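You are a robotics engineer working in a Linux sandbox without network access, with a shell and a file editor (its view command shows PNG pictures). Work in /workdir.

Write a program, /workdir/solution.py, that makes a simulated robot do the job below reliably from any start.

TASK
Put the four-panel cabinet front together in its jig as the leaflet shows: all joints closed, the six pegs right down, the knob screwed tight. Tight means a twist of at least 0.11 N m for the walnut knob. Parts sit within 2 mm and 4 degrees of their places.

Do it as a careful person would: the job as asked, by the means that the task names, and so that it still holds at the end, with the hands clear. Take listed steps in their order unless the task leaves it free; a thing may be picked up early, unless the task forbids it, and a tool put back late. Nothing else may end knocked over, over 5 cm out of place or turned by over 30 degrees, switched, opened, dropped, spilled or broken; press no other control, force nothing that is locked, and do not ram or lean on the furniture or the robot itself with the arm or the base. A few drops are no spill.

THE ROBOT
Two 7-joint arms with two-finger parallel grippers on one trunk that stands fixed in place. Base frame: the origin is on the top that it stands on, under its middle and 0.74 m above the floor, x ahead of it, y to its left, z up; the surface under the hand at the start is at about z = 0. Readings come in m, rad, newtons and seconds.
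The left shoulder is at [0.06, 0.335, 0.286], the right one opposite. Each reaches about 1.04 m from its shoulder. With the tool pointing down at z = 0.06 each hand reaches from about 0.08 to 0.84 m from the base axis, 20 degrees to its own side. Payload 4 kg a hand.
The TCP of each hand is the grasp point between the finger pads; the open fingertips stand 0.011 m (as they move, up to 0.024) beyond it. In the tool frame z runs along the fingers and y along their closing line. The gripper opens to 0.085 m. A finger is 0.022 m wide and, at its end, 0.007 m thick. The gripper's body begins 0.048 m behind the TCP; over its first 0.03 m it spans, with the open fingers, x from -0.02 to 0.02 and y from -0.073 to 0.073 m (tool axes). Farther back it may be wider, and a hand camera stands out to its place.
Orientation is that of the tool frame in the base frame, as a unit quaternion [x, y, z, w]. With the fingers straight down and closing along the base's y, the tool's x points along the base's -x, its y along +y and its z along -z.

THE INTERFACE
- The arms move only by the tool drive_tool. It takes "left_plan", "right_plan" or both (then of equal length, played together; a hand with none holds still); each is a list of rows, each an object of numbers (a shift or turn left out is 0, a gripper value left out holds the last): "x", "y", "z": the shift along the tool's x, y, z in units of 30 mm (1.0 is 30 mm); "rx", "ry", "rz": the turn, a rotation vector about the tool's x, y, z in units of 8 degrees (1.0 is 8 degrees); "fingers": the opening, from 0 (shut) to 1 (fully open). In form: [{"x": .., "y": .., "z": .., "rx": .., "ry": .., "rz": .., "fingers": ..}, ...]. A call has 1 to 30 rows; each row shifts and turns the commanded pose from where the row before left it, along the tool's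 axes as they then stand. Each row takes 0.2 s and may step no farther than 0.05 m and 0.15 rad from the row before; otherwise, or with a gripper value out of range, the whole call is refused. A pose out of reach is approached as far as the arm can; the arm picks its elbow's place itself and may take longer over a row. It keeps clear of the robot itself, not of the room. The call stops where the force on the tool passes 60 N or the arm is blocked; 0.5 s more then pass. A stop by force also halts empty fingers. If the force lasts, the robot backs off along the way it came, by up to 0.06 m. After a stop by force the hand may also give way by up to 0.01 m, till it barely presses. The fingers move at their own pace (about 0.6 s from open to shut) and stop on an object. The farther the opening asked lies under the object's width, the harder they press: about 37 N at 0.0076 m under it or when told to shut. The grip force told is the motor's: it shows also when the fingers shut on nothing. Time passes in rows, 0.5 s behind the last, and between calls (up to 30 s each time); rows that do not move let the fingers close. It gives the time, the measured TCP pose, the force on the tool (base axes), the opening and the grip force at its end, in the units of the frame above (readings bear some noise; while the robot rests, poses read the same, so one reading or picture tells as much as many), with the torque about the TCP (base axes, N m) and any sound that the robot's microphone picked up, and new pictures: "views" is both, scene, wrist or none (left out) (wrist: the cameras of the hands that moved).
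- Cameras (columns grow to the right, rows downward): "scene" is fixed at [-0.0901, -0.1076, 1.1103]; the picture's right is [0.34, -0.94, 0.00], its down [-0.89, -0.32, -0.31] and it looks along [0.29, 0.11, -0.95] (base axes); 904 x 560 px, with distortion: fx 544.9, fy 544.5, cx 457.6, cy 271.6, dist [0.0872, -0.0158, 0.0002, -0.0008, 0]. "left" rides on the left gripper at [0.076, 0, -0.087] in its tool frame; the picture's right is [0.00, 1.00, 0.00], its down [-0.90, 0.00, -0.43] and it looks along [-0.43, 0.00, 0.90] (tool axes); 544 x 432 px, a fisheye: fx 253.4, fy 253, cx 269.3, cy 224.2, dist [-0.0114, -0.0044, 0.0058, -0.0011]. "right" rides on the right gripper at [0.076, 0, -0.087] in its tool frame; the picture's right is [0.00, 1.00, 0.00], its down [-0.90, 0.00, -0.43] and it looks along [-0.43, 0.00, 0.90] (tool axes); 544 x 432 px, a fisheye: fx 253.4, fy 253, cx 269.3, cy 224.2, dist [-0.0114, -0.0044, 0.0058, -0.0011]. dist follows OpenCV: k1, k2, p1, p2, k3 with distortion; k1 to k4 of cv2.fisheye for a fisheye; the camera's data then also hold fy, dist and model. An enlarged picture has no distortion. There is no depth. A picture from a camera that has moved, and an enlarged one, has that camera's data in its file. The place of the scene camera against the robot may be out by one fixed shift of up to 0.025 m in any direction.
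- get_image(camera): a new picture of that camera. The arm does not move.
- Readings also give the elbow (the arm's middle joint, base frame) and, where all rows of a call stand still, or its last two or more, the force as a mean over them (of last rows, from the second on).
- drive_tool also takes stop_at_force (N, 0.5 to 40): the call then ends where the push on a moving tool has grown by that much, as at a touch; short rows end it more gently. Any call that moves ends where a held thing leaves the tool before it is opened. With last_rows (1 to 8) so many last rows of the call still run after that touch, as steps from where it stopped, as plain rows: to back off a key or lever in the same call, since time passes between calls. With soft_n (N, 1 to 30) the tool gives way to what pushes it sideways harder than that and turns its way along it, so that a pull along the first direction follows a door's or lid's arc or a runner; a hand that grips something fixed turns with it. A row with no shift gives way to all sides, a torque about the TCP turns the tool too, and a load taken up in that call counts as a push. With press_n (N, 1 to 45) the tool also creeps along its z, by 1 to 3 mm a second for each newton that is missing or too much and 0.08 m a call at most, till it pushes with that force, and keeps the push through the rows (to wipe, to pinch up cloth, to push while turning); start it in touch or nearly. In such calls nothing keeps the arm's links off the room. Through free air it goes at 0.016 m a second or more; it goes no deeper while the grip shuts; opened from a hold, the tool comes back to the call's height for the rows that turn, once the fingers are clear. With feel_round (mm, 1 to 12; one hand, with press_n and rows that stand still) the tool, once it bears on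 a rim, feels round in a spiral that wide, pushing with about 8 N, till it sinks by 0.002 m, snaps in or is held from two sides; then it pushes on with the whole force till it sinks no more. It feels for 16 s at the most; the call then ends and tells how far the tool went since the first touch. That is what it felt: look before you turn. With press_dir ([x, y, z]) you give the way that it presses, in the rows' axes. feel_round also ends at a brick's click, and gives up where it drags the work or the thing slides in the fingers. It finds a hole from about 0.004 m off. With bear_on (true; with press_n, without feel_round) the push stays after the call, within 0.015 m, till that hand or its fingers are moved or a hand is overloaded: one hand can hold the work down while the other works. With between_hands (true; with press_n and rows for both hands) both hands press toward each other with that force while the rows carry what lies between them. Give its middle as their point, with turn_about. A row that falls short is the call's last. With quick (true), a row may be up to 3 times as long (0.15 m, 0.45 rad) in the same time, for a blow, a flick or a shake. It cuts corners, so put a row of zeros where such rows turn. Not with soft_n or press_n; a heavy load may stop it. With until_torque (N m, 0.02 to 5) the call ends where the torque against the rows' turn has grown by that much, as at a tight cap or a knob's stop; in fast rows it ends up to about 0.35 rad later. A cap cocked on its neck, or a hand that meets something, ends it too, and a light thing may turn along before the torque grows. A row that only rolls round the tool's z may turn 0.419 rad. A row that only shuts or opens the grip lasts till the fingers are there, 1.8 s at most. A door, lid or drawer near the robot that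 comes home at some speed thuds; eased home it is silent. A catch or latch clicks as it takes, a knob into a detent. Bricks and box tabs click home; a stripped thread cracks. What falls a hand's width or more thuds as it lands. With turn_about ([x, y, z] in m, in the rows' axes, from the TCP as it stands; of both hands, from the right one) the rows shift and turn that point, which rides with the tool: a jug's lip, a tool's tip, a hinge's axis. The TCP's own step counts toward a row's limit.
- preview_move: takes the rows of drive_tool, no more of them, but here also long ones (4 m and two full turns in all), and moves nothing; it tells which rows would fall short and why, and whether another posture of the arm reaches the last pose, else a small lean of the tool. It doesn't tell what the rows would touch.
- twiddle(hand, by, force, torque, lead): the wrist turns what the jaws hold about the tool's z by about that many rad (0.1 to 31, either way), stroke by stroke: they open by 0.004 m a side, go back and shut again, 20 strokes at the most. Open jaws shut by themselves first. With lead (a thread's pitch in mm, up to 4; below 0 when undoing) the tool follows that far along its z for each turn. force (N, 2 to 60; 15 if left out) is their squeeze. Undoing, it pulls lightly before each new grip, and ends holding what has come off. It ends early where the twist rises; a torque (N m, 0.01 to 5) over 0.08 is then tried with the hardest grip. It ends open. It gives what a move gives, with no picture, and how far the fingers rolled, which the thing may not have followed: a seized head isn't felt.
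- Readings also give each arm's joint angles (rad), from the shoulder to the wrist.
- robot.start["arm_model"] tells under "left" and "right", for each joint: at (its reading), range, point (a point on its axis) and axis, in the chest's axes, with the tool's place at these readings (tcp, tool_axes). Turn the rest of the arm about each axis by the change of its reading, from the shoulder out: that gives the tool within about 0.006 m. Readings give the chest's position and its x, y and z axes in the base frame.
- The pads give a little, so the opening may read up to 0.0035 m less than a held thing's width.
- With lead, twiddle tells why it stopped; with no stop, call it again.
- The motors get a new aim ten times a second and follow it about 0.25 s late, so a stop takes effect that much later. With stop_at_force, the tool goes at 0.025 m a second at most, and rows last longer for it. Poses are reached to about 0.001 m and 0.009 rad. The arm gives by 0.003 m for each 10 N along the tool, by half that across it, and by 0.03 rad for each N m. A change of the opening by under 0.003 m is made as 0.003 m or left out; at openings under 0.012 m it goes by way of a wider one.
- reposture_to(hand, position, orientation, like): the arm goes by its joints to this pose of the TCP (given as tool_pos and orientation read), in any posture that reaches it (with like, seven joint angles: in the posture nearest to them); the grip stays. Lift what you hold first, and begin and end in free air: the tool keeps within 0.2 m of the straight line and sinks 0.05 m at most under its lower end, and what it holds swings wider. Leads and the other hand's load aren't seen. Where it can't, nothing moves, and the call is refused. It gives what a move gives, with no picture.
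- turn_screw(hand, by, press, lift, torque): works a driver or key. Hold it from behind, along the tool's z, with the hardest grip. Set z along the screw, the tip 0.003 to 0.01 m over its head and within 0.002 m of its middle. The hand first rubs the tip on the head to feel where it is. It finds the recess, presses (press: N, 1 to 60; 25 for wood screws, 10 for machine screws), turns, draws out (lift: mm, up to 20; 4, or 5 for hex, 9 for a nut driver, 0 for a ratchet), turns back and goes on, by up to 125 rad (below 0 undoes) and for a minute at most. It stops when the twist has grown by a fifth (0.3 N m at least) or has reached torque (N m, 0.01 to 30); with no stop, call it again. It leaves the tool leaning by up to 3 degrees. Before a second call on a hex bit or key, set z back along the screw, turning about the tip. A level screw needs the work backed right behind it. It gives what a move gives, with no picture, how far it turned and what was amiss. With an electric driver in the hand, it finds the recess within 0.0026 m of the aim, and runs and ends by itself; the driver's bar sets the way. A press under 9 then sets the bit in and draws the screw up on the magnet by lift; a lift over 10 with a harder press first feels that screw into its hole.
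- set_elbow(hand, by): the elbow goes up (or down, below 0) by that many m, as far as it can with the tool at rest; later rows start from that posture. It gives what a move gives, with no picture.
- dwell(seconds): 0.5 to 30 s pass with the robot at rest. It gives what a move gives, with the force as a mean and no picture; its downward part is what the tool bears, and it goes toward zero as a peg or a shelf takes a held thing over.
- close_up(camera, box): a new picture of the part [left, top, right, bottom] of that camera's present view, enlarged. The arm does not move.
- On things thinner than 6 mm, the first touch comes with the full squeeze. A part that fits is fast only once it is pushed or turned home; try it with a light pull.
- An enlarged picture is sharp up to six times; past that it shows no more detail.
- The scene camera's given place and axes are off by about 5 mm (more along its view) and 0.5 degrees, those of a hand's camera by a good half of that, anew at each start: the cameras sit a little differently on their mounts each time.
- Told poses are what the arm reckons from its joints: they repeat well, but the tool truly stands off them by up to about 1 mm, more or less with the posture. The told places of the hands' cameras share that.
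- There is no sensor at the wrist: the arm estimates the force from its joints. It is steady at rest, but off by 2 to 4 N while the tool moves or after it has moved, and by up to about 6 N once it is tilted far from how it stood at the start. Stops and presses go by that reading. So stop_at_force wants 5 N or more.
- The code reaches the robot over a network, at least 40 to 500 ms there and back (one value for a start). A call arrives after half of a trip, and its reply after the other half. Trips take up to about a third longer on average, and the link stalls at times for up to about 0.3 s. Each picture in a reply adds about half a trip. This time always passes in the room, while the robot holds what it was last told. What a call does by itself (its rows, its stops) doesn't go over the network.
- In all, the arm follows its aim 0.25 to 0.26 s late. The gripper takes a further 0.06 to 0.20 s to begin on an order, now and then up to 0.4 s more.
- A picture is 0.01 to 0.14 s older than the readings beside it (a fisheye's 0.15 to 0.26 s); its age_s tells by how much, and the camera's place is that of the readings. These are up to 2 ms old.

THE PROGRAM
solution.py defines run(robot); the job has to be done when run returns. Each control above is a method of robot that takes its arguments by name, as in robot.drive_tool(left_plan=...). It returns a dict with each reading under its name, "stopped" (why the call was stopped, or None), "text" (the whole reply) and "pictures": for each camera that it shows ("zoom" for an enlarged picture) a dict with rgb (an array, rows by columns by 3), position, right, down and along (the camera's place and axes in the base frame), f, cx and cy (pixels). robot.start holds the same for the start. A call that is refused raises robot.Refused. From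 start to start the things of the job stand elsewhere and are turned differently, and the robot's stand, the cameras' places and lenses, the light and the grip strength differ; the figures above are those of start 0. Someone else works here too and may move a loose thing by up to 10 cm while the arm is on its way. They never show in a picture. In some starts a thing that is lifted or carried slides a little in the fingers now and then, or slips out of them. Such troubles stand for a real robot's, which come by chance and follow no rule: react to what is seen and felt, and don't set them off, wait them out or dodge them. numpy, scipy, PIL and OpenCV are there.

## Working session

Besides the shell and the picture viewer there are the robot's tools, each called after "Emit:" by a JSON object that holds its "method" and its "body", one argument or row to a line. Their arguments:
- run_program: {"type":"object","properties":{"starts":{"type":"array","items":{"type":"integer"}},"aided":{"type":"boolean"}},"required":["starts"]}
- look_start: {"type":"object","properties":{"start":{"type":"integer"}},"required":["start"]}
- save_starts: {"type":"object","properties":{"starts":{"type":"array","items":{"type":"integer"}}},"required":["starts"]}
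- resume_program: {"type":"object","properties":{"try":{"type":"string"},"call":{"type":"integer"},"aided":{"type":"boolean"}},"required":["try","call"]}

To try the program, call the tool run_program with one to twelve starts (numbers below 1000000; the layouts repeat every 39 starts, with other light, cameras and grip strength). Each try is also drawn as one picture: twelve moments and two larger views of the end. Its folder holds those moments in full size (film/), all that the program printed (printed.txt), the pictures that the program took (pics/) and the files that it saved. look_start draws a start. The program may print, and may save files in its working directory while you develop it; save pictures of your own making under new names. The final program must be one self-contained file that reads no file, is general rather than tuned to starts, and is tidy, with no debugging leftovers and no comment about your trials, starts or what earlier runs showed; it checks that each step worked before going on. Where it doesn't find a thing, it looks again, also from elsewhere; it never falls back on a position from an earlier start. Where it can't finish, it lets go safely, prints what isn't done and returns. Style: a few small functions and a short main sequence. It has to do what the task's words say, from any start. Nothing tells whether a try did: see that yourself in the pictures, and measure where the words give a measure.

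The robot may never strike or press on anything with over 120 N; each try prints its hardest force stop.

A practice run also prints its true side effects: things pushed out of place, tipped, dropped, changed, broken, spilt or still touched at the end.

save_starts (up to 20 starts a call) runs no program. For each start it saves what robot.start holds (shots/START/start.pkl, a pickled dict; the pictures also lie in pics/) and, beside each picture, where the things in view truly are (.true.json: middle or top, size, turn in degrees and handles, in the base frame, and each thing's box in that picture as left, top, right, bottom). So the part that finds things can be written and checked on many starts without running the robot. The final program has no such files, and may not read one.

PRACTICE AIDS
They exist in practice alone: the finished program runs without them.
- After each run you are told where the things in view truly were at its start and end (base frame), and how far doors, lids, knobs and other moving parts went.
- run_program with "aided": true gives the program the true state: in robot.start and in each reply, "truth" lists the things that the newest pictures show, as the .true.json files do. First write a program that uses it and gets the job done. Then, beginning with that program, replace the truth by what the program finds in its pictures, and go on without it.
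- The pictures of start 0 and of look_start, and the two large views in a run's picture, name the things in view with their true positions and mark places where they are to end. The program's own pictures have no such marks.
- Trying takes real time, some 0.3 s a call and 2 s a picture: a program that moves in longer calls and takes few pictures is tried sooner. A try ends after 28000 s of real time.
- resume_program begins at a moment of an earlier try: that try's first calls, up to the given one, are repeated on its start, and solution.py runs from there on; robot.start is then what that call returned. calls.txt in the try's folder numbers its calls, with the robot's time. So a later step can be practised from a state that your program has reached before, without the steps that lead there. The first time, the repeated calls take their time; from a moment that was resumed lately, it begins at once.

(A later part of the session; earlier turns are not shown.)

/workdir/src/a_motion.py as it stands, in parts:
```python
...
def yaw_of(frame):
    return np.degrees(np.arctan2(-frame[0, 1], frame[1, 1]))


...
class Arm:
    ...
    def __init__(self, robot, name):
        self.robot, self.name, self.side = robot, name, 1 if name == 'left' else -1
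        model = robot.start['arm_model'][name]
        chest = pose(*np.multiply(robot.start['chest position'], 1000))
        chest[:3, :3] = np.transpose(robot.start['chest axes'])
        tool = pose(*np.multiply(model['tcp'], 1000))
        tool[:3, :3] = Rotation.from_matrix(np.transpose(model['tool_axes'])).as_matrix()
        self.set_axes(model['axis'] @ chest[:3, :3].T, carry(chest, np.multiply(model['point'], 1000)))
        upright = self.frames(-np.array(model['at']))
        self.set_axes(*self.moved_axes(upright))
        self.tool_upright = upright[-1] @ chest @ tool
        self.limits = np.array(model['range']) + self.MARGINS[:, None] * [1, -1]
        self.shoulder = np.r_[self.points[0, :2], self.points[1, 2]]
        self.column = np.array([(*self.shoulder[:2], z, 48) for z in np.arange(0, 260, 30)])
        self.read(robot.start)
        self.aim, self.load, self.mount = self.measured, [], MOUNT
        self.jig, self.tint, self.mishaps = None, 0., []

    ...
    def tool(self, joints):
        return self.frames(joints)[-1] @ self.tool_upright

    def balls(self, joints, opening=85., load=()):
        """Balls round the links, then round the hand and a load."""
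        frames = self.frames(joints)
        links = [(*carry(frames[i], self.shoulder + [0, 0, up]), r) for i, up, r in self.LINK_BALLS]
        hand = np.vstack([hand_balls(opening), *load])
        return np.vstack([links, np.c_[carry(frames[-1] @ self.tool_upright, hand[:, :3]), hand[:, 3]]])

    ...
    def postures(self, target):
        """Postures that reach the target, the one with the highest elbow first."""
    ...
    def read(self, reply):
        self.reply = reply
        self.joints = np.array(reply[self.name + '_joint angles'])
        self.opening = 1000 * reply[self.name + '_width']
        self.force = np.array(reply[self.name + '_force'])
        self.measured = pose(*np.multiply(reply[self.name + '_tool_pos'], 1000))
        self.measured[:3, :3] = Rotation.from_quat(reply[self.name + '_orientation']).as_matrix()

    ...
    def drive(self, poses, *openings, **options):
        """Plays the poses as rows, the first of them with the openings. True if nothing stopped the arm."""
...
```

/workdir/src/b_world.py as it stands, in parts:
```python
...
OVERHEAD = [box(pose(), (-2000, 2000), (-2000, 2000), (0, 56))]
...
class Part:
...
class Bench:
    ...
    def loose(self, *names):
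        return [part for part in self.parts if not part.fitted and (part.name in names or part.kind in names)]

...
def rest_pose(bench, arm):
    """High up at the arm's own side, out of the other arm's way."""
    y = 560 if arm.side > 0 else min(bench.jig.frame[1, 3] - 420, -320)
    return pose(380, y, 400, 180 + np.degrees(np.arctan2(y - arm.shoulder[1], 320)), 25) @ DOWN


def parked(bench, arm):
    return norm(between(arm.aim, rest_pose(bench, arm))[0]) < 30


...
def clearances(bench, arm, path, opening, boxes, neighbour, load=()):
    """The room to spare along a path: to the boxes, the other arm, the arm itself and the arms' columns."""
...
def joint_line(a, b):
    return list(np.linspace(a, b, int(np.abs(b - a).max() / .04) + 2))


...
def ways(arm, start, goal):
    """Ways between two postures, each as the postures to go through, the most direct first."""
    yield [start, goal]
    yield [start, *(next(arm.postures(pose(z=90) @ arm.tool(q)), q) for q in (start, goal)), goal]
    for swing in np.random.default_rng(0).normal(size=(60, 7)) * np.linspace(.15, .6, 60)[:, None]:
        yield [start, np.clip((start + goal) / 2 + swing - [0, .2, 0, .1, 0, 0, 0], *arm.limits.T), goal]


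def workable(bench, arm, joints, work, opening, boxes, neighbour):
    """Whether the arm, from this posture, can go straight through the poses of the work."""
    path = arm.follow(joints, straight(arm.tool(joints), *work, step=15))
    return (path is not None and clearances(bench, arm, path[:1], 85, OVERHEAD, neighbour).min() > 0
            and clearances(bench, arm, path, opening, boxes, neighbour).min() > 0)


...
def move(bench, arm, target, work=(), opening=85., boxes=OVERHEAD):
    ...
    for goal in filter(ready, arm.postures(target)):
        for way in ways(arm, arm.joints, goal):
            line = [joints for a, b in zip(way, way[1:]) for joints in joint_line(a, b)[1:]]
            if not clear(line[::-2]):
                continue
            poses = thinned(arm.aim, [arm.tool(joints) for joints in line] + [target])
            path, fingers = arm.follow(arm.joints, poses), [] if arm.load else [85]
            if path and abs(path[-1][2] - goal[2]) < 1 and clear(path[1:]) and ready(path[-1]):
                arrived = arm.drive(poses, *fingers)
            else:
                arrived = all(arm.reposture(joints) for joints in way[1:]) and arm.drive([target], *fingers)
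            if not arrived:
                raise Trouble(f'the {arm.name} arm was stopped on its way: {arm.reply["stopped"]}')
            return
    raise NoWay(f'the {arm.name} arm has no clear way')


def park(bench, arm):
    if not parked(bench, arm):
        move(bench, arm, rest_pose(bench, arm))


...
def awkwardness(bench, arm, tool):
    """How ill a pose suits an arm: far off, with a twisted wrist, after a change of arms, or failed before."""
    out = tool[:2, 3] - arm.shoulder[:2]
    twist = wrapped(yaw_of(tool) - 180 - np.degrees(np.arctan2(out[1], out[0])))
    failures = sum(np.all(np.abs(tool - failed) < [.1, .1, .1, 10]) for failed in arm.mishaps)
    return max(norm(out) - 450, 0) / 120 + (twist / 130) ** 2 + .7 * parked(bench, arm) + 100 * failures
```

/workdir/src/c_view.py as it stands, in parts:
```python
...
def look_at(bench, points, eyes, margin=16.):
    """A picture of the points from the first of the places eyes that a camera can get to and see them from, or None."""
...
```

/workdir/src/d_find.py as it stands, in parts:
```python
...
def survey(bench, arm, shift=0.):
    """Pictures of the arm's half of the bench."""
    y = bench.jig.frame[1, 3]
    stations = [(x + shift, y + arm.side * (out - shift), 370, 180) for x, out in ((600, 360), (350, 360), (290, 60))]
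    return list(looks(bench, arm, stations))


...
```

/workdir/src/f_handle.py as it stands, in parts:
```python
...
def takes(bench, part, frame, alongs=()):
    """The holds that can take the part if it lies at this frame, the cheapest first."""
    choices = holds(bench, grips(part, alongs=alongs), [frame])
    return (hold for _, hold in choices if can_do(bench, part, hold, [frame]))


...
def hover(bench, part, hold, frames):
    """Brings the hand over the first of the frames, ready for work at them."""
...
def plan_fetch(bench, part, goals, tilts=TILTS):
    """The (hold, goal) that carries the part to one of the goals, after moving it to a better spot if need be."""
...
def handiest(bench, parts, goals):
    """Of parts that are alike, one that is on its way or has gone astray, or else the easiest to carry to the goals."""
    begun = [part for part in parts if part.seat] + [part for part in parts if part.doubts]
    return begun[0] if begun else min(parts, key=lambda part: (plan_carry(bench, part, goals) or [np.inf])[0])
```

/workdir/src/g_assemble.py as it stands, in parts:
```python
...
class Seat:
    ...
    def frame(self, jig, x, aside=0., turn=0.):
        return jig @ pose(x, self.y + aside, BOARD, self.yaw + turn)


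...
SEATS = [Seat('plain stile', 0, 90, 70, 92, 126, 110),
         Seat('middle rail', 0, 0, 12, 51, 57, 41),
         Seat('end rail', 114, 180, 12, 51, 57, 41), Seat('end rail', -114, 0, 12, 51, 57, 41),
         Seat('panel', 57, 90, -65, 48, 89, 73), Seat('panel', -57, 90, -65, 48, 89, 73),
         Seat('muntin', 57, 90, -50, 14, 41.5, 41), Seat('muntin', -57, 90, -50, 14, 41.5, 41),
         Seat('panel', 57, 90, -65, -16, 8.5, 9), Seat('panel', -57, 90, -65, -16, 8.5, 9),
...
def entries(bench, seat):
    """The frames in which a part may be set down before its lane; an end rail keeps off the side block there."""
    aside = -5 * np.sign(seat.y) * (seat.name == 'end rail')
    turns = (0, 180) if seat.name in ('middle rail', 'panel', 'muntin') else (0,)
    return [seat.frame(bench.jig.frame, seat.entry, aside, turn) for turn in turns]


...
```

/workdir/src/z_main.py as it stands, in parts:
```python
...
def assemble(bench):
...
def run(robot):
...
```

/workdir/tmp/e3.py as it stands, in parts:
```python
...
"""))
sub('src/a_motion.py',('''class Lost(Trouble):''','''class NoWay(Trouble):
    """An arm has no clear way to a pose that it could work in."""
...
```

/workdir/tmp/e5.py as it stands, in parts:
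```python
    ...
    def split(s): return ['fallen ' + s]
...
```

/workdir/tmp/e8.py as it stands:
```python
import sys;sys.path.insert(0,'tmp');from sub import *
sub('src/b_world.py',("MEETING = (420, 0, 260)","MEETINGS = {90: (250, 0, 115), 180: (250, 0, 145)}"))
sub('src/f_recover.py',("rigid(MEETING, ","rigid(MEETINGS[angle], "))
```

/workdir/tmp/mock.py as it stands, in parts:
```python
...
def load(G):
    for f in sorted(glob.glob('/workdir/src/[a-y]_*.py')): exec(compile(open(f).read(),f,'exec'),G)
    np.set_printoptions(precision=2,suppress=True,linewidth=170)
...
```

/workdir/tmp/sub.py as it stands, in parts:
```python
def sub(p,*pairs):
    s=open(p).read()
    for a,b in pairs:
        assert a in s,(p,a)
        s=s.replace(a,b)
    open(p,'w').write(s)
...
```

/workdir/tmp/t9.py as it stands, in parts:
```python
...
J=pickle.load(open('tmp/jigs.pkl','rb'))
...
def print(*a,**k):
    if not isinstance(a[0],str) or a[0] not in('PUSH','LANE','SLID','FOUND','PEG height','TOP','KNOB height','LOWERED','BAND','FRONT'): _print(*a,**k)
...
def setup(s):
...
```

```bash
cd /workdir; cat src/h_fasten.py src/z_main.py; cat dev_log.py; cat mk.sh
```

```text
# ---------------------------------------------------------------- the pegs and the knob

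def upright(part, place):
    """Frames that stand a round part at a place, turned any way; for a fallen peg, on either end."""
    ends = [pose(0, 0, 21, 0, tilt) @ pose(z=-4) for tilt in (90, -90)] if part.kind == 'fallen peg' else [pose()]
    return [pose(*place, yaw) @ end for yaw in range(0, 360, 30) for end in ends]


def on_stud(bench, part):
    return part.kind == 'knob' and norm((part.frame[:3, 3] - carry(bench.named('knob stile').frame, STUD))[:2]) < 6


def bring_over(bench, part, place, foot, find, tilts):
    """Fetches a round part and holds it over the hole or stud that find sees near the place; returns (hold, goal)."""
    hold, goal = plan_fetch(bench, part, upright(part, (*place[:2], foot)), tilts)
    bring(bench, part, hold, goal)
    with carrying(bench, part, hold):
        found, clearness = find(look(bench, hold.arm, around(place, 14)), place)
        print('FOUND', found - place, clearness)  # dev
        if clearness < .3:
            raise Lost(bench.named('knob stile'), 'and the rest of the front are not where they were')
    return hold, pose(*(found - place)[:2]) @ goal


def lower_onto(hold, goal, force):
    """Lowers the held part towards the goal until it touches; returns how far above the goal it has stayed."""
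    down = goal @ hold.grip
    go(hold.arm, pose(z=26) @ down)
    hold.arm.feel(pose(z=-1) @ down, force=force, step=1.5)
    print('LOWERED', hold.arm.measured[2, 3] - down[2, 3])  # dev
    return hold.arm.measured[2, 3] - down[2, 3]


def press_down(bench, part, force):
    """Presses on a round part's top with shut fingers; returns how far that stands above where it should."""
    hold = plan_work(bench, part, touches(part, part.extent()[2] + 18), [part.frame])
    arm, down = hold.arm, pose(z=-18) @ part.frame @ hold.grip
    hover(bench, part, hold, [part.frame])
    look(bench, arm, around(part.corners(), 25))  # dev
    come_down(part, hold)
    arm.feel(pose(z=-14) @ down, force=force, step=2)
    height = arm.measured[2, 3] - down[2, 3]
    print('TOP', part.kind, height)  # dev
    let_go(arm, 0)
    if height < -4:
        raise Lost(part, 'does not stand in its place')
    return height


def set_peg(bench, peg, hole):
    """Sets the peg into the hole, trying all round if it lands on the rim. False, and put back, if it sinks nowhere."""
    tilts = (45, -45) if peg.kind == 'fallen peg' else TILTS[:5]
    hold, goal = bring_over(bench, peg, hole, PEG_FOOT, find_hole, tilts)
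    with carrying(bench, peg, hold):
        for offset in (0, 0), (3, 0), (-3, 0), (0, 3), (0, -3):
            if lower_onto(hold, pose(*offset) @ goal, 12) < 8:
                break
        else:
            set_aside(bench, peg, hold)
            return False
    peg.kind, peg.name, peg.frame = 'peg', 'set peg', pose(*(goal @ pose(z=4))[:2, 3], PEG_FOOT)
    let_go(hold.arm, hold.opening)
    return True


def drive_peg(bench, hole):
    pegs = bench.loose(*PEGS)
    peg = min(pegs, key=lambda peg: (not peg.name, not peg.doubts, norm(peg.frame[:3, 3] - hole)))
    if not (peg.name or set_peg(bench, peg, hole)) or press_down(bench, peg, 15) > 3:
        push_front(bench)
        raise Trouble('a peg did not go right down')
    peg.fitted = True


def screw_knob(bench):
    """Sets the knob on its stud, screws it on until the twist has risen well past tight, and feels that it is down."""
    knob, stud = bench.named('knob'), carry(bench.named('knob stile').frame, STUD)
    if on_stud(bench, knob):
        knob.frame = pose(*stud)
        hold = plan_work(bench, knob, grips(knob, TILTS[:1]), [knob.frame])
        hover(bench, knob, hold, [knob.frame])
        take(knob, hold)
    else:
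        hold, goal = bring_over(bench, knob, stud, stud[2], find_stud, TILTS[:1])
        with carrying(bench, knob, hold):
            lower_onto(hold, goal, 6)
        knob.frame = goal
    arm = hold.arm
    for _ in range(3):
        arm.order('twiddle', hand=arm.name, by=22, force=20, torque=.18, lead=1)
        arm.aim, stop = arm.measured, arm.reply['stopped'] or ''
        print('KNOB height', (arm.measured - knob.frame @ hold.grip)[2, 3], stop)  # dev
        look(bench, arm, around(stud, 25))  # dev
        if stop:
            break
    let_go(arm, hold.opening)
    if press_down(bench, knob, 12) > 3 or 'rose to the torque' not in stop:
        raise Trouble('the knob is not tight')
    knob.fitted = True


# ---------------------------------------------------------------- the job

def look_round(bench):
    """Finds all the parts, and how the hands' cameras sit."""
    views = []
    for arm in bench.arms[::-1]:
        views += survey(bench, arm)
        calibrate(bench, arm)
    for view in views:
        view.camera = view.tool @ view.arm.mount
    counts = {'stile': 2, 'rail': 3, 'muntin': 2, 'panel': 4, 'rack': 1, 'knob': 1}
    bench.parts = [Part(kind) for kind, count in counts.items() for _ in range(count)]
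    if not find_parts(bench, views, bench.parts):
        views += [view for arm in bench.arms for view in survey(bench, arm, 50)]
        if not find_parts(bench, views, bench.parts, .4):
            raise Trouble('not all the parts are to be found')
    bench.parts += [Part('peg', bench.named('rack').frame) for _ in range(6)]
    find_pegs(bench)


def clear_hands(bench):
    """Lets go of whatever a hand still holds, lowering it first until it rests, and takes the hands up."""
    for arm in bench.arms:
        if 3 < arm.opening < 60 and arm.reply[arm.name + '_grasp_force'] > 5:
            arm.feel(pose(z=30 - arm.aim[2, 3]) @ arm.aim)
        if arm.opening < 80 or arm.aim[2, 3] < 85:
            let_go(arm, arm.opening + 10)


def persist(bench, step, *details):
    """Does a step; where it goes wrong, lets go, seeks what is lost and starts over."""
    lost = None
    for arm in bench.arms:
        arm.mishaps.clear()
    for tries_left in reversed(range(12)):
        try:
            if lost:
                recover(bench, lost)
            return step(bench, *details)
        except Trouble as trouble:
            clear_hands(bench)
            if not tries_left:
                raise
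            print(f'{trouble}; trying again')
            lost = trouble.part if isinstance(trouble, Lost) else None


def assemble(bench):
    for seat in SEATS:
        persist(bench, install, seat)
    for name in ('plain stile', 'knob stile'):
        for hole in carry(bench.named(name).frame, HOLES['stile']):
            persist(bench, drive_peg, hole)
    persist(bench, screw_knob)
    persist(bench, push_front)
    for arm in bench.arms:
        persist(bench, park, arm)


def run(robot):
    bench = Bench(robot, [Arm(robot, name) for name in ('left', 'right')])
    try:
        views = [View(bench, arm, robot.start['pictures'][arm.name]) for arm in bench.arms]
        bench.jig = find_jig(bench, views)
        bench.leaflet = find_leaflet(bench, views)
        persist(bench, look_round)
        assemble(bench)
        print('The cabinet front is together.')
    except Trouble as trouble:
        left = [part.name or part.kind for part in bench.parts if not part.fitted and part.kind != 'rack']
        print(f'Not done, because {trouble}. Not fitted: {", ".join(left) or "nothing"}.')


# ================= DEV ONLY =================
import pickle, time, traceback, inspect, copy
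np.set_printoptions(precision=2, suppress=True, linewidth=220)
DEV = dict(calls=0, truth=None, views=0, clock=0)
class Proxy:
    def __init__(s, r): s.r = r; s.start = r.start; s.Refused = r.Refused; DEV['truth'] = r.start.get('truth')
    def __getattr__(s, n):
        f = getattr(s.r, n)
        def g(**k):
            DEV['calls'] += 1
            r = f(**k)
            if r.get('pictures'): DEV['truth'] = r.get('truth')
            DEV['clock'] = r.get('clock', DEV['clock'])
            if n in ('twiddle',) or 'feel_round' in k: print('   TEXT', DEV['clock'], ' | '.join(l for l in r['text'].split('\n') if not l.startswith(('left_', 'right_', 'chest', 'clock')))[:500])
            elif n == 'drive_tool' and ('short' in r.get('text', '') or 'reach' in r.get('text', '')): print('   SHORT', ' | '.join(l for l in r['text'].split('\n') if not l.startswith(('left_', 'right_', 'chest', 'clock')))[:400])
            elif 'sound' in r or 'heard' in r.get('text', ''): print('   SOUND', r.get('sound'), r['text'][:200].replace('\n', ' | '))
            return r
        return g
_view_init, _drive, _reposture, _measure, _persist, _run = View.__init__, Arm.drive, Arm.reposture, measure, persist, run
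def _vi(self, bench, arm, picture):
    _view_init(self, bench, arm, picture)
    self.tag = '/'.join(f.function for f in inspect.stack()[1:8] if f.function[0] not in '<_')
    self.n = DEV['views']; DEV['views'] += 1; self.truth = DEV['truth']
    rec = dict(arm=arm.name, tint=arm.tint, armjig=arm.jig, picture=picture, tool=self.tool, camera=self.camera, opening=self.opening, blockers=self.blockers, tag=self.tag, truth=self.truth, leaflet=bench.leaflet,
               clock=DEV['clock'], jig=None if bench.jig is None else bench.jig.frame.copy(), parts=[(p.kind[:], p.name, None if p.frame is None else p.frame.copy(), p.fitted) for p in bench.parts])
    with open('views.pkl', 'ab') as f: pickle.dump(rec, f)
    print(f'  VIEW {self.n} call {DEV["calls"]} {self.tag}')
View.__init__ = _vi
def _dr(self, poses, *opening, **k):
    lim = self.limits; self.limits = lim + [-1, 1]
    pred = self.follow(self.joints, poses); self.limits = lim
    ok = _drive(self, poses, *opening, **k)
    sh, tu = between(poses[-1], self.measured)
    who = [f.function for f in inspect.stack()[1:5] if f.function != "_dr2"]
    print(f"  {DEV['calls']:4d} {self.reply['clock']:6.1f} {self.name[0]} {who[0][:9]:9s} {who[1][:9]:9s} n{len(poses):2d} to {poses[-1][:3, 3].round(1)} err {poses[-1][:3, :3] @ sh} {(poses[-1][:3, :3] @ tu * 1000).round()} dq {np.abs(pred[-1] - self.joints).max() if pred else -1:.2f} w {self.opening:.1f} F {self.force.round(1)} {(self.reply['stopped'] or '')[:60]}")
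    return ok
Arm.drive = _dr
_sf = Arm.set_fingers
def _sfl(self, opening):
    _sf(self, opening)
    sh, tu = between(self.aim, self.measured)
    print(f"  {DEV['calls']:4d} {self.reply['clock']:6.1f} {self.name[0]} fingers {opening:.1f} err {self.aim[:3, :3] @ sh} w {self.opening:.1f} F {self.force.round(1)} {(self.reply['stopped'] or '')[:60]}")
Arm.set_fingers = _sfl
def _rp(self, joints, *a):
    q0 = self.joints
    ok = _reposture(self, joints, *a)
    print(f"  {DEV['calls']:4d} {self.reply['clock']:6.1f} {self.name[0]} REPOSTURE {q0} -> {joints} got {self.joints} {self.reply['stopped'] or ''}")
    return ok
Arm.reposture = _rp
def true_of(view, part):
    things = view.truth['things'] if isinstance(view.truth, dict) else view.truth or []
    c = [t for t in things if part.kind.split()[-1] in t['name'].split()[-1] or part.kind == 'muntin' and 'muntin' in t['name']]
    return min(c, key=lambda t: norm(np.multiply(t['centre'][:2], 1000) - part.frame[:2, 3])) if c else None
def measure(bench, view, part, *a, **k):
    b = part.frame
    r = _measure(bench, view, part, *a, **k)
    t = true_of(view, part)
    e = '' if t is None else f"| {t['name']} off {part.frame[:2, 3] - np.multiply(t['centre'][:2], 1000)} {wrapped(yaw_of(part.frame) - t['yaw'] - 90 * (part.kind == 'rail')):.1f} z {t['foot_top_z']} tilt {t['tilt']}"
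    j = inv(bench.jig.frame) @ part.frame
    print(f'  MEASURE v{view.n} {part.kind} {part.name} {r} moved {part.frame[:2, 3] - b[:2, 3]} {wrapped(yaw_of(part.frame) - yaw_of(b)):.1f} jig {j[:2, 3]} {yaw_of(j):.1f} {e}')
    return r
_soh = short_of_home
def short_of_home(bench, arm, part, seat):
    r = _soh(bench, arm, part, seat)
    import types
    t = true_of(types.SimpleNamespace(truth=DEV['truth']), part)
    if t: print('   TRUE', t['name'], t['centre'], t['yaw'], 'x-home', round(t['centre'][0] * 1000 - 311.7 - seat.home, 1))
    return r
def dump(bench, name):
    st = dict(arms=[{k: v for k, v in a.__dict__.items() if k not in ('robot', 'reply')} for a in bench.arms], jig=bench.jig.frame, leaflet=bench.leaflet,
              parts=[dict(p.__dict__, seat=None, kind=p.kind[:]) for p in bench.parts], calls=DEV['calls'], lens={a.name: {k: (v if k != 'rgb' else v.shape) for k, v in bench.robot.start['pictures'][a.name].items()} for a in bench.arms})
    pickle.dump(st, open(f'state_{DEV["calls"]}.pkl', 'wb'))
def persist(bench, step, *place):
    print(f'STEP {step.__name__} call {DEV["calls"]} clock {DEV["clock"]}', *[f'{p.name} {p.y}' for p in place if isinstance(p, Seat)])
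    dump(bench, step.__name__)
    return _persist(bench, step, *place)
def run(robot):
    try:
        _run(Proxy(robot))
    except Exception:
        print(traceback.format_exc())
    print('END clock', DEV['clock'], 'calls', DEV['calls'], 'cpu', time.process_time())
    print(' ' * 2500)
#!/bin/bash
# mk.sh [dev files...]; with none, the final program
cd /workdir
if [ $# = 0 ]; then cat src/*.py | grep -v '  # dev$' > solution.py; else cat src/*.py "$@" > solution.py; fi
python3 -m py_compile solution.py && wc -l solution.py; date
```

```bash
cd /workdir; cat tmp/t45.py; cat tmp/mock.py | head -120; ls runs/027_start471* | head -40; grep -n "^ *\(24[7-9]\|25[0-3]\) " runs/027_start471*/printed.txt
```

```text
import sys;sys.path.insert(0,'tmp')
exec(open('tmp/t9.py').read().split("if __name__")[0])
def at(run,call):
    st=pickle.load(open(f'runs/{run}/state_{call}.pkl','rb'))
    robot,bench=setup(int(run.split('start')[1])%39)
    bench.parts=[Part(**p) for p in st['parts']];bench.leaflet=st['leaflet'];bench.jig.frame=st['jig']
    for a in bench.arms: park(bench,a)
    return bench
"""kinematic mock robot"""
import pickle,sys,glob,time
import numpy as np
class Mock:
    class Refused(Exception): pass
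    def __init__(s,start,G):
        s.G=G;s.start=pickle.load(open(f'/workdir/shots/{start}/start.pkl','rb'));s.clock=0;s.rep=0;s.reptime=0;s.calls=0;s.pics=0
        s.arms={n:G['Arm'](s,n) for n in('left','right')}
        for a in s.arms.values(): a.limits=a.limits+a.MARGINS[:,None]*[-1,1]
    def reply(s):
        r=dict(stopped=None,text='',clock=s.clock,pictures={});s.calls+=1
        for n,a in s.arms.items():
            r[n+'_joint angles']=list(a.joints);r[n+'_width']=a.opening/1000;r[n+'_force']=[0,0,0];r[n+'_tool_pos']=a.aim[:3,3]/1000
            r[n+'_orientation']=s.G['Rotation'].from_matrix(a.aim[:3,:3]).as_quat()
        return r
    def drive_tool(s,**k):
        for n,a in s.arms.items():
            rows=k.get(n+'_plan',[]);assert len(rows)<=30
            for r in rows:
                sh=np.array([r.get(c,0) for c in'xyz'])*30;tu=np.radians([r.get('r'+c,0)*8 for c in'xyz'])
                assert np.linalg.norm(sh)<=50 and np.linalg.norm(tu)<=.15,(sh,tu)
                a.aim=a.aim@s.G['rigid'](sh,tu);q=a.solve(a.joints,a.aim);assert q is not None,(n,a.joints);a.joints=q
                s.clock+=max(.2,np.linalg.norm(sh)/25*('stop_at_force' in k))
                if 'fingers' in r: a.opening=85*r['fingers']
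        s.clock+=.8
        return s.reply()
    def reposture_to(s,hand,position,orientation,like):
        a=s.arms[hand];dt=np.abs(a.joints-like).max()/.25+1;s.clock+=dt;s.rep+=1;s.reptime+=dt
        if s.G.get('VERB'): print('   reposture',hand,a.joints.round(2),np.round(like,2))
        a.joints=np.array(like);a.aim=s.G['pose'](*np.multiply(position,1000));a.aim[:3,:3]=s.G['Rotation'].from_quat(orientation).as_matrix()
        return s.reply()
    def get_image(s,camera): s.pics+=1;s.clock+=.4;return dict(pictures={camera:s.start['pictures'][camera]})
    def close_up(s,camera,box): s.pics+=1;s.clock+=.4;return dict(pictures={'zoom':s.start['pictures'][camera]})
def load(G):
    for f in sorted(glob.glob('/workdir/src/[a-y]_*.py')): exec(compile(open(f).read(),f,'exec'),G)
    np.set_printoptions(precision=2,suppress=True,linewidth=170)
def read_views(run,G):
    import types
    out=[];f=open(f'/workdir/runs/{run}/views.pkl','rb')
    while True:
        try: r=pickle.load(f)
        except EOFError: break
        v=G['View'].__new__(G['View']);v.__dict__.update(r);v.arm=types.SimpleNamespace(name=r['arm']);v.n=len(out);out.append(v)
    return out
def rgb_at(v,P):
    import cv2
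    return cv2.remap(v.picture['rgb'],v.pixels(P).astype(np.float32),None,cv2.INTER_LINEAR)[...,::-1].copy()
def true_parts(s,G):
    from truth import truth
    pose=G['pose'];out=[]
    for t in truth(s%39):
        n=t['name'];k=[k for k in('stile','rail','muntin','panel','peg') if k in n][0]
        out.append(G['Part'](k,pose(t['centre'][0]*1000,t['centre'][1]*1000,8*(k=='peg'),t['yaw']+90*(k=='rail')),n))
    return out
def bench_of(v,G):
    b=G['Bench'](None,[],G['Part']('jig',v.jig),v.leaflet,[G['Part'](k,f,n,fit) for k,n,f,fit in v.parts]);v.arm.tint=v.tint;v.arm.jig=v.armjig
    return b
def things(v): return v.truth['things'] if isinstance(v.truth,dict) else v.truth or []
def centred(v,b,kind,G):
    """the part of this kind nearest to the picture's middle"""
    c=[p for p in b.parts if p.kind==kind];h,w=v.picture['rgb'].shape[:2]
    return min(c,key=lambda p:np.linalg.norm(v.pixels(p.frame[:3,3])-[w/2,h/2]))
calls.txt
film
film.png
pics
printed.txt
solution.py
state_0.pkl
state_113.pkl
state_132.pkl
state_152.pkl
state_171.pkl
state_197.pkl
state_222.pkl
state_247.pkl
state_61.pkl
views.pkl
317:   248  456.3 l move      travel    n17 to [ 265.3 -374.7  127.5] err [-0.03 -0.56  0.03] [-6. -2.  2.] dq 0.03 w 85.1 F [ 0.3  0.7 -1.3] 
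320:   250  457.6 l come_down take      n 2 to [ 273.6 -391.1   55.1] err [ 0.57  0.4  -0.19] [ 3. -1.  0.] dq 0.01 w 32.7 F [ 0.9  3.3 -1. ] 
321:   251  459.4 l feel      come_down n 6 to [ 273.6 -391.1   29.1] err [ 0.37  0.3  -0.19] [2. 1. 0.] dq 0.00 w 32.7 F [ 0.7  0.3 -0.5] 
322:   252  460.5 l fingers 0.0 err [ 0.37  0.2  -0.29] w 0.0 F [ 0.8  0.2 -0.5] 
323:   253  462.2 l let_go    clear_han n 4 to [ 265.7 -377.9  127.5] err [ 0.19  0.21 -0.27] [ 4.  0. -2.] dq 0.03 w 85.1 F [-0.6  2.  -1.6] 
```

```bash
cd /workdir; cat tmp/t9.py | head -70; cat > tmp/t60.py <<'EOF'
import sys;sys.path.insert(0,'tmp')
exec(open('tmp/t9.py').read().split("if __name__")[0])
def at2(run,call):
    st=pickle.load(open(f'runs/{run}/state_{call}.pkl','rb'))
    robot,bench=setup(int(run.split('start')[1])%39)
    bench.parts=[Part(**p) for p in st['parts']];bench.leaflet=st['leaflet'];bench.jig.frame=st['jig']
    for a,s in zip(bench.arms,st['arms']):
        m=robot.arms[a.name]; m.joints=a.joints=s['joints']; m.aim=a.aim=a.measured=a.tool(a.joints); a.jig=s['jig']
    return bench
if __name__=='__main__':
    b=at2('027_start471',247)
    seat=SEATS[7]
    part=handiest(b,b.loose('muntin'),entries(b,seat))
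    hold,goal=plan_fetch(b,part,entries(b,seat))
    print(hold.arm.name,part.frame[:3,3],yaw_of(part.frame),goal[:3,3])
    for a in b.arms: print(a.name,a.joints,a.aim[:3,3],parked(b,a))
    hover(b,part,hold,[part.frame])
    for a in b.arms: print(a.name,a.joints,a.aim[:3,3],parked(b,a))
    L,R=b.arms
    print(clearances(b,L,[L.joints],85,OVERHEAD,R.balls(R.joints)))
    try: park(b,L)
    except Trouble as e: print(e)
    for g in L.postures(rest_pose(b,L)):
        print('goal',g,workable(b,L,g,(),85,OVERHEAD,R.balls(R.joints)))
        line=joint_line(L.joints,g)
        print(np.array([clearances(b,L,[q],85,OVERHEAD,R.balls(R.joints)) for q in line[::4]]))
        break
EOF
python3 tmp/t60.py
```

```text
import sys;sys.path.insert(0,'tmp');from mock import *
load(globals());exec(open('src/z_main.py').read())
import os,traceback
VERB=0
J=pickle.load(open('tmp/jigs.pkl','rb'))
measure=lambda *a,**k:True
look=lambda *a,**k:1
find_hole=lambda v,p,*a:(p,1)
find_stud=lambda v,p:(p,1)
short_of_home=lambda b,a,p,s:setattr(p,'frame',s.frame(b.jig.frame,s.home)) or 0
def progress(b,p,f=progress): return f(b,p) if f(b,p)>-999 else (p.seat.home if p.seat and p.kind=='rail' and abs((inv(b.jig.frame)@p.frame)[:2,3]-(51,p.seat.y)).max()<2 else -np.inf)
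def take(part,hold):
    come_down(part,hold);hold.arm.set_fingers(width_of(part))
_print=print
def print(*a,**k):
    if not isinstance(a[0],str) or a[0] not in('PUSH','LANE','SLID','FOUND','PEG height','TOP','KNOB height','LOWERED','BAND','FRONT'): _print(*a,**k)
_pd=plan_detour;ND=[]
def plan_detour(b,p,*a):
    ND.append(p.kind);return _pd(b,p,*a)
_press=press_down
def press_down(b,p,f):
    try: _press(b,p,f)
    except Lost: pass
    return 0
def tw(s,**k): s.clock+=190;return dict(s.reply(),stopped='rose to the torque')
Mock.twiddle=tw
def persist(b,step,*a):
    try: return step(b,*a)
    except Lost as e:
        if 'drawn' not in str(e): raise
        print('  nudged to',e.part.frame[:2,3]);return step(b,*a)
def setup(s):
    robot=Mock(s,globals());bench=Bench(robot,[Arm(robot,n) for n in('left','right')])
    bench.jig=Part('jig',J[s]);bench.leaflet=J[s,'L']
    for a in bench.arms:a.jig=J[s]
    if os.path.exists(f'tmp/lay/{s}.pkl'):
        st=pickle.load(open(f'tmp/lay/{s}.pkl','rb'));bench.parts=[Part(**p) for p in st['parts']];bench.leaflet=st['leaflet'];return robot,bench
    T=true_parts(s,globals())
    for p in T: p.name={'double-grooved rail':'middle rail'}.get(p.name,p.name) if p.kind in('stile','rail') else ''
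    for p in T:
        if p.kind=='stile': p.frame=p.frame@pose(yaw=180)
    P=np.array([p.frame[:3,3] for p in T if p.kind=='peg']);u=np.linalg.svd(P-P.mean(0))[2][0];u*=np.sign(u[1]);t=P@u;a=P[np.argmax(t)]
    rack=Part('rack',pose(*(a-87.5*u)[:2],0,np.degrees(np.arctan2(u[1],u[0]))))
    bench.parts=[p for p in T if p.kind!='peg']+[rack]+[Part('peg',rack.frame@pose(x,0,8)) for x in np.arange(-87.5,88,35)]
    k=Part('knob',pose());bench.parts.append(k);k.frame=next(f for f in free_spots(bench,k) if f[1,3]<J[s][1,3]-350 and f[0,3]>330)
    return robot,bench
if __name__=='__main__':
  for s in map(int,sys.argv[1:]) if sys.argv[1:] else range(39):
    t=time.time();robot,bench=setup(s);ND.clear()
    try:
        park(bench,bench.arms[0]);park(bench,bench.arms[1])
        for p in bench.parts:
            if p.kind=='stile': f=p.frame;look=lambda *a,**k:View.__new__(View);View.colours=lambda s,p:np.zeros((3,1));stile_marks(bench,p);p.frame=f
        assemble(bench)
    except Trouble as e: print('   FAIL',e,[f.name for f in traceback.extract_tb(e.__traceback__)],sum(p.fitted for p in bench.parts))
    print(s,J[s][:2,3].round(),'clock',round(robot.clock),'calls',robot.calls,'rep',robot.rep,round(robot.reptime),'detours',ND,'cpu',round(time.time()-t,1),flush=True)
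left [ 288. -414.    0.] 119.99999999999999 [260.79  43.86  11.98]
left [ 0.09  0.39 -0.56  2.06  0.29  0.76  0.76] [361.33 157.13 140.26] False
right [ 0.32 -0.31  0.18  1.9   0.11  1.12 -0.13] [ 380.05 -319.39  399.39] True
left [ 1.2   1.08 -0.36  0.73  0.41  1.19 -0.42] [ 265.33 -374.74  127.47] False
right [ 0.32 -0.31  0.18  1.9   0.11  1.12 -0.13] [ 380.05 -319.39  399.39] True
[ 40.47   5.6  359.07  86.54  68.54]
the left arm has no clear way
goal [-0.62 -0.12  0.    1.76 -0.    1.06  0.01] True
[[ 40.47   5.6  359.07  86.54  68.54]
 [ 98.04 -62.76 351.05 177.98 159.98]
 [135.42  -1.66 342.27 273.57 255.57]
 [ 91.36  97.42 332.77 369.1  351.1 ]
 [ 61.73 193.18 322.59 460.09 442.09]
 [ 49.13 287.19 311.76 544.09 493.01]
 [ 43.44 378.14 300.34 545.58 468.71]
 [ 55.31 459.39 288.36 545.58 443.28]
 [ 86.8  520.   275.9  545.58 416.79]
 [135.02 520.   263.   545.58 389.33]
 [154.7  520.   249.73 545.58 360.96]
 [154.7  520.   236.17 545.58 331.77]]
```

```bash
cd /workdir; cp -r src tmp/src_027; python3 - <<'EOF'
import sys;sys.path.insert(0,'tmp')
from sub import *
sub('src/a_motion.py',("self.jig, self.tint, self.mishaps = None, 0., []","self.jig, self.tint, self.mishaps, self.trail = None, 0., [], []"))
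sub('src/b_world.py',('''    """Ways between two postures, each as the postures to go through, the most direct first."""''','''    """Ways between two postures, each as the postures to go through: the most direct first, the way back last."""'''),
('''*arm.limits.T), goal]
''','''*arm.limits.T), goal]
    for count in range(len(arm.trail)):
        yield [start, *arm.trail[:count + 1], goal]
'''),
('''            if not arrived:
''','''            arm.trail = (way[-2::-1] + arm.trail)[:12]
            if not arrived:
'''))
EOF
python3 tmp/t60.py | head -8
cat > tmp/t61.py <<'EOF'
"""can the arms get away (look near, survey, park) from every grip?"""
import sys;sys.path.insert(0,'tmp')
exec(open('tmp/t9.py').read().split("if __name__")[0])
import copy
_take=take;BAD=[];N=[0]
def snap(b): return [(a.joints.copy(),a.aim.copy(),a.measured.copy(),a.opening,list(a.trail),b.robot.arms[a.name].joints.copy(),b.robot.arms[a.name].aim.copy(),b.robot.arms[a.name].opening) for a in b.arms]
def back(b,s):
    for a,v in zip(b.arms,s):
        m=b.robot.arms[a.name];a.joints,a.aim,a.measured,a.opening,a.trail,m.joints,m.aim,m.opening=v
_ways=ways;USED=[0]
def ways(arm,s,g):
    for i,w in enumerate(_ways(arm,s,g)):
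        USED[0]=i;yield w
def take(part,hold):
    b=B[0]
    if part.seat is None and not part.name=='set peg':
        s=snap(b);place=part.frame[:3,3];N[0]+=1
        try: park(b,hold.arm)
        except Trouble as e: print('   no park',part.kind,hold.arm.name,place.round(),e)
        if USED[0]>30: print('   park way',USED[0],part.kind,hold.arm.name,place.round())
        back(b,s)
        near=look_at(b, place[None], [place + (x, y, 340) for x, y in ((0, 0), (80, 0), (80, 100), (80, -100))], None)
        if not near: print('   no near view',part.kind,hold.arm.name,place.round())
        if N[0]%3==0:
            try:
                n=[len(survey(b,a)) for a in b.arms]
                if min(n)<2: print('   survey',n)
            except Trouble as e: print('   no survey',part.kind,hold.arm.name,place.round(),e)
        back(b,s)
    _take(part,hold)
B=[None]
for s in map(int,sys.argv[1:]):
    t=time.time();robot,bench=setup(s);B[0]=bench
    try:
        park(bench,bench.arms[0]);park(bench,bench.arms[1])
        assemble(bench)
    except Trouble as e: print('   FAIL',e,[f.name for f in traceback.extract_tb(e.__traceback__)],sum(p.fitted for p in bench.parts))
    print(s,J[s][:2,3].round(),'cpu',round(time.time()-t,1),flush=True)
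EOF
export OMP_NUM_THREADS=1; (timeout 550 python3 tmp/t61.py $(seq 0 2 38) > tmp/o1.txt 2>&1 &  timeout 550 python3 tmp/t61.py $(seq 1 2 38) > tmp/o2.txt 2>&1; wait); cat tmp/o1.txt tmp/o2.txt
```

```text
left [ 288. -414.    0.] 119.99999999999999 [260.79  43.86  11.98]
left [ 0.09  0.39 -0.56  2.06  0.29  0.76  0.76] [361.33 157.13 140.26] False
right [ 0.32 -0.31  0.18  1.9   0.11  1.12 -0.13] [ 380.05 -319.39  399.39] True
left [ 1.2   1.08 -0.36  0.73  0.41  1.19 -0.42] [ 265.33 -374.74  127.47] False
right [ 0.32 -0.31  0.18  1.9   0.11  1.12 -0.13] [ 380.05 -319.39  399.39] True
[ 40.47   5.6  359.07  86.54  68.54]
goal [-0.62 -0.12  0.    1.76 -0.    1.06  0.01] True
[[154.7  520.   228.25 545.58 316.89]
0 [313.  50.] cpu 10.4
2 [ 313. -100.] cpu 9.9
4 [ 313. -100.] cpu 11.0
6 [313.   0.] cpu 10.5
8 [313. 100.] cpu 10.2
  nudged to [624.35 391.5 ]
10 [313.   0.] cpu 12.8
   no park muntin left [ 210. -401.    0.] the left arm has no clear way
   park way 73 muntin left [ 210. -401.    0.]
   no near view muntin left [ 210. -401.    0.]
12 [313. 100.] cpu 104.5
14 [313.   0.] cpu 10.4
16 [ 313. -200.] cpu 9.8
  nudged to [ 194.65 -346.5 ]
18 [313.   0.] cpu 17.1
20 [ 313. -100.] cpu 10.0
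22 [ 313. -200.] cpu 10.6
24 [313.   0.] cpu 13.6
26 [313.   0.] cpu 9.5
   park way 63 panel left [ 217. -362.    0.]
28 [313.   0.] cpu 10.7
  nudged to [ 187. -370.]
30 [313.   0.] cpu 15.8
  nudged to [ 204. -317.]
32 [313. -50.] cpu 13.0
34 [313. -50.] cpu 9.0
  nudged to [ 197. -359.]
36 [313.   0.] cpu 14.9
   park way 62 panel left [ 208. -388.    0.]
38 [313.   0.] cpu 9.4
   park way 63 panel left [ 199. -396.    0.]
1 [313.   0.] cpu 11.2
   no park muntin left [ 291. -415.    0.] the left arm has no clear way
   park way 73 muntin left [ 291. -415.    0.]
   no near view muntin left [ 291. -415.    0.]
3 [313. 100.] cpu 107.6
   park way 38 panel left [ 220. -400.    0.]
5 [313.   0.] cpu 9.9
7 [313.   0.] cpu 10.0
9 [ 313. -100.] cpu 10.4
11 [313. 100.] cpu 8.9
13 [313.   0.] cpu 9.7
15 [313. -50.] cpu 8.7
17 [313. 100.] cpu 8.2
19 [313. 100.] cpu 8.9
21 [313.   0.] cpu 10.8
23 [313.   0.] cpu 10.6
25 [313.   0.] cpu 10.4
27 [313.   0.] cpu 10.4
29 [313. 100.] cpu 8.9
31 [313. 100.] cpu 9.6
33 [313.   0.] cpu 9.7
35 [313.  50.] cpu 9.5
37 [313.   0.] cpu 10.4
```

```bash
cd /workdir; cat > tmp/t62.py <<'EOF'
exec(open('tmp/t61.py').read().split("B=[None]")[0])
def take(part,hold):
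    b=B[0]
    if part.kind=='muntin' and part.frame[1,3]<-380:
        L,R=b.arms
        print(L.joints,len(L.trail));print(np.array(L.trail))
        g=next(L.postures(rest_pose(b,L)))
        for a,c in (L.joints,L.trail[0]),(L.trail[0],L.trail[1]),(L.trail[1],g):
            print(np.array([clearances(b,L,[q],85,OVERHEAD,R.balls(R.joints)) for q in joint_line(a,c)[::2]]).T.round())
        sys.exit()
    _take(part,hold)
B=[None]
robot,bench=setup(int(sys.argv[1]));B[0]=bench
park(bench,bench.arms[0]);park(bench,bench.arms[1])
assemble(bench)
EOF
python3 tmp/t62.py 3;python3 tmp/t62.py 12
```

```text
[ 1.48  1.09  0.58  0.73 -0.49  1.22 -0.1 ] 12
[[ 1.43  0.73  0.48  1.32 -0.49  0.92  0.29]
 [ 0.9   0.35  0.5   2.09 -0.24  0.75  1.32]
 [ 1.17  0.42  0.54  2.03 -0.06  0.88  0.96]
 [ 1.21  0.23  0.53  2.28 -0.18  0.67  1.02]
 [ 1.61  0.51  0.29  1.83 -0.19  0.82  0.67]
 [ 0.98  0.52  0.4   1.79 -0.25  0.88  1.1 ]
 [ 1.05  0.48  0.41  1.88 -0.25  0.83  1.06]
 [ 1.26  0.72  0.4   1.47 -0.3   1.01  0.73]
 [ 0.8   0.4   0.43  2.   -0.23  0.79  1.34]
 [ 1.07  0.47  0.5   1.95 -0.06  0.89  1.01]
 [ 1.25  0.22  0.51  2.31 -0.17  0.65  0.96]
 [ 1.39  0.7   0.35  1.49 -0.27  1.    0.65]]
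[[ 40.  53.  67.  82.  88.  94.  99. 103.]
 [  6.  -6. -13. -15. -10.  -6.   3.   7.]
 [358. 352. 346. 340. 333. 325. 317. 308.]
 [ 90.  93.  96.  99. 102. 105. 108. 111.]
 [ 72.  75.  78.  81.  84.  87.  90.  93.]]
[[105. 104. 102. 100.  96.  93.  89.  86.  83.  80.  78.  75.  73.  71.]
 [  8.  10.  28.  46.  69.  97. 126. 156. 186. 215. 244. 272. 300. 327.]
 [304. 296. 288. 280. 272. 263. 255. 246. 237. 228. 219. 210. 201. 192.]
 [114. 146. 178. 209. 240. 270. 298. 325. 345. 364. 382. 398. 412. 425.]
 [ 96. 128. 160. 191. 222. 252. 280. 307. 327. 312. 286. 260. 234. 208.]]
[[ 71.  81.  91. 102. 114. 118. 125. 138. 147. 154. 155. 155. 155. 155. 155. 155. 155. 155. 155. 155.]
 [327. 336. 348. 363. 380. 399. 420. 442. 465. 489. 498. 500. 500. 498. 495. 491. 485. 478. 470. 461.]
 [192. 194. 196. 198. 200. 202. 204. 206. 207. 209. 211. 213. 215. 217. 219. 221. 223. 225. 226. 228.]
 [425. 450. 477. 504. 530. 546. 546. 546. 546. 546. 546. 546. 546. 546. 546. 546. 546. 546. 546. 546.]
 [208. 214. 221. 227. 233. 239. 245. 251. 257. 264. 270. 277. 283. 289. 293. 298. 302. 306. 311. 315.]]
[ 1.24  1.22 -0.42  0.39  0.24  1.41  0.8 ] 12
[[ 1.33  0.68  0.    1.5  -0.    0.96  0.23]
 [ 0.83  0.21  0.02  2.29 -0.01  0.64  0.76]
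 [ 0.73  0.44  0.04  1.94  0.18  0.9   0.75]
 [ 0.43  0.39 -0.05  1.99  0.03  0.77  1.07]
 [ 0.97  0.73 -0.06  1.39  0.05  1.02  0.56]
 [ 0.67  0.47 -0.12  1.86  0.07  0.81  0.74]
 [ 0.61  0.51 -0.13  1.77  0.09  0.86  0.79]
 [-0.05 -0.15  0.48  1.78  0.12  1.07 -0.12]
 [ 0.4   0.34 -0.14  2.07  0.07  0.73  0.98]
 [-0.05 -0.15  0.48  1.78  0.12  1.07 -0.12]
 [ 0.61  0.51 -0.13  1.77  0.09  0.86  0.79]
 [ 0.67  0.47 -0.12  1.86  0.07  0.81  0.74]]
[[ 14.  19.  26.  34.  44.  55.  59.  59.  58.  58.  57.  57.  56.  56.  56.]
 [  1.   8.   7.  -2. -11. -19. -25. -29. -31. -28. -23. -13.  -1.  14.  31.]
 [372. 369. 365. 361. 355. 350. 343. 336. 329. 321. 312. 303. 294. 284. 274.]
 [ 40.  29.  19.  10.   3.  -1.  -2.   1.   7.  13.  17.  24.  34.  47.  64.]
 [ 22.  11.   1.  -8. -15. -19. -20. -17. -11.  -5.  -1.   6.  16.  29.  46.]]
[[ 56.  60.  63.  66.  68.  69.  70.  71.  70.  69.  68.]
 [ 31.  65.  97. 120. 142. 167. 195. 225. 253. 282. 311.]
 [274. 264. 253. 242. 231. 220. 209. 198. 184. 165. 147.]
 [ 64.  95. 125. 155. 185. 213. 241. 268. 293. 318. 341.]
 [ 46.  77. 107. 137. 167. 195. 223. 232. 204. 175. 146.]]
[[ 68.  77.  88.  99. 110. 122. 135. 148. 155. 155. 155. 155. 155. 155. 155. 155. 155. 155. 155.]
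 [311. 315. 320. 325. 335. 350. 369. 392. 417. 445. 474. 479. 477. 474. 470. 465. 459. 453. 445.]
 [147. 153. 159. 165. 171. 177. 183. 189. 193. 196. 200. 203. 207. 210. 214. 217. 221. 224. 228.]
 [341. 364. 391. 422. 451. 478. 502. 527. 546. 546. 546. 546. 546. 546. 546. 546. 546. 546. 546.]
 [146. 158. 169. 180. 190. 200. 210. 220. 230. 239. 248. 256. 265. 273. 281. 289. 297. 305. 313.]]
```

```bash
cd /workdir; python3 - <<'EOF'
import sys;sys.path.insert(0,'tmp')
from sub import *
sub('src/b_world.py',
('''    for count in range(len(arm.trail)):
        yield [start, *arm.trail[:count + 1], goal]
''','''    for count in range(0, len(arm.trail), 4):
        yield [start, *arm.trail[:count + 4], goal]
'''),
('''                arrived = arm.drive(poses, *fingers)
''','''                arrived, way = arm.drive(poses, *fingers), path
'''),
("arm.trail = (way[-2::-1] + arm.trail)[:12]","arm.trail = (way[-2::-1] + arm.trail)[:48]"))
EOF
sed -i 's/^        s=snap(b);place=part.frame\[:3,3\];N\[0\]+=1$/        s=snap(b);place=part.frame[:3,3];N[0]+=1;r0=b.robot.rep/; s/print(.   park way.,USED\[0\],/print("   park way",USED[0],"rep",b.robot.rep-r0,/' tmp/t61.py
export OMP_NUM_THREADS=1; (timeout 550 python3 tmp/t61.py 3 1 5 > tmp/o1.txt 2>&1 &  timeout 550 python3 tmp/t61.py 12 26 38 > tmp/o2.txt 2>&1; wait); cat tmp/o1.txt tmp/o2.txt
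```

```text
   no park muntin left [ 291. -415.    0.] the left arm has no clear way
   park way 73 rep 0 muntin left [ 291. -415.    0.]
   no near view muntin left [ 291. -415.    0.]
3 [313. 100.] cpu 104.6
   park way 62 rep 0 panel left [ 199. -396.    0.]
1 [313.   0.] cpu 11.1
   park way 38 rep 2 panel left [ 220. -400.    0.]
5 [313.   0.] cpu 10.0
   park way 63 rep 0 muntin left [ 210. -401.    0.]
12 [313. 100.] cpu 13.6
26 [313.   0.] cpu 9.5
   park way 62 rep 0 panel left [ 208. -388.    0.]
38 [313.   0.] cpu 10.0
```

```bash
cd /workdir; cat > tmp/t62.py <<'EOF'
exec(open('tmp/t61.py').read().split("B=[None]")[0])
def take(part,hold):
    b=B[0]
    if part.kind=='muntin' and part.frame[1,3]<-380:
        L,R=b.arms
        print(L.joints,len(L.trail));print(np.array(L.trail)[:16])
        T=[L.joints]+L.trail[:16]
        print(np.array([clearances(b,L,[q],85,OVERHEAD,R.balls(R.joints)) for a,c in zip(T,T[1:]) for q in joint_line(a,c)[1:]]).T.round()[1])
        print(np.array([clearances(b,L,[q],85,OVERHEAD,R.balls(R.joints)) for q in T]).T.round()[1])
        for h in takes(b,part,part.frame): print(h.arm.name,yaw_of(h.grip),h.grip[:3,3],awkwardness(b,h.arm,part.frame@h.grip))
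        sys.exit()
    _take(part,hold)
B=[None]
robot,bench=setup(int(sys.argv[1]));B[0]=bench
park(bench,bench.arms[0]);park(bench,bench.arms[1])
assemble(bench)
EOF
python3 tmp/t62.py 3 | head -40
```

```text
[ 1.48  1.09  0.58  0.73 -0.49  1.22 -0.1 ] 48
[[ 1.5   0.99  0.55  0.92 -0.48  1.14  0.05]
 [ 1.48  0.85  0.52  1.14 -0.48  1.04  0.2 ]
 [ 1.44  0.73  0.51  1.32 -0.51  0.93  0.3 ]
 [ 1.4   0.7   0.51  1.38 -0.49  0.92  0.38]
 [ 1.36  0.67  0.51  1.44 -0.47  0.9   0.46]
 [ 1.32  0.64  0.5   1.5  -0.45  0.89  0.53]
 [ 1.28  0.61  0.5   1.56 -0.43  0.87  0.61]
 [ 1.24  0.59  0.5   1.62 -0.4   0.86  0.69]
 [ 1.2   0.56  0.5   1.68 -0.38  0.85  0.77]
 [ 1.15  0.53  0.5   1.74 -0.36  0.83  0.85]
 [ 1.11  0.5   0.5   1.8  -0.34  0.82  0.93]
 [ 1.07  0.47  0.5   1.85 -0.32  0.81  1.  ]
 [ 1.03  0.44  0.5   1.91 -0.3   0.79  1.08]
 [ 0.96  0.4   0.5   2.   -0.27  0.77  1.2 ]
 [ 0.9   0.35  0.5   2.09 -0.24  0.75  1.32]
 [ 1.07  0.32  0.51  2.17 -0.16  0.75  1.1 ]]
[  4.   2.   1.   1.   1.  -1.  -2.  -1.   0.   3.   6.   6.   8.  11.  11.   8.   7.  10.  17.  28.  37.  46.  57.  69.  83.  97. 111. 126. 141. 156. 171. 186. 200.
 215. 229. 244. 258. 272. 286. 300. 313. 327. 323. 320. 318. 314. 311. 307.]
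[  6.   1.   6.   8.  10.  28.  46.  69.  97. 126. 156. 186. 215. 244. 286. 327. 307.]
left -0.0 [29.95  0.   29.09] 2.5228451314956906
left -0.0 [10.07  0.   29.74] 2.682086932425138
left -0.0 [35.07  0.   29.74] 2.4819436537826793
left -0.0 [-14.93   0.    29.74] 2.88276222012999
left 180.0 [29.95 -0.   29.09] 4.112900896033855
left -0.0 [15.31  0.   28.82] 2.6400518543957014
left -0.0 [40.31  0.   28.82] 2.440027061360454
left -0.0 [-9.69  0.   28.82] 2.8406198274349066
left -0.0 [18.77  0.   26.83] 2.612338664455285
left 180.0 [10.07 -0.   29.74] 4.280486631380252
left -0.0 [43.77  0.   26.83] 2.4123934068044903
left -0.0 [-6.23  0.   26.83] 2.812834638542175
left 180.0 [35.07 -0.   29.74] 4.069783868072569
left 180.0 [-14.93  -0.    29.74] 4.491079361497281
left 180.0 [15.31 -0.   28.82] 4.236291420596624
left 180.0 [40.31 -0.   28.82] 4.025564745073757
left -0.0 [29.95  0.   39.09] 2.5228451314956906
left 180.0 [-9.69 -0.   28.82] 4.446906701800144
left -0.0 [10.07  0.   39.74] 2.682086932425138
left -0.0 [35.07  0.   39.74] 2.4819436537826793
```

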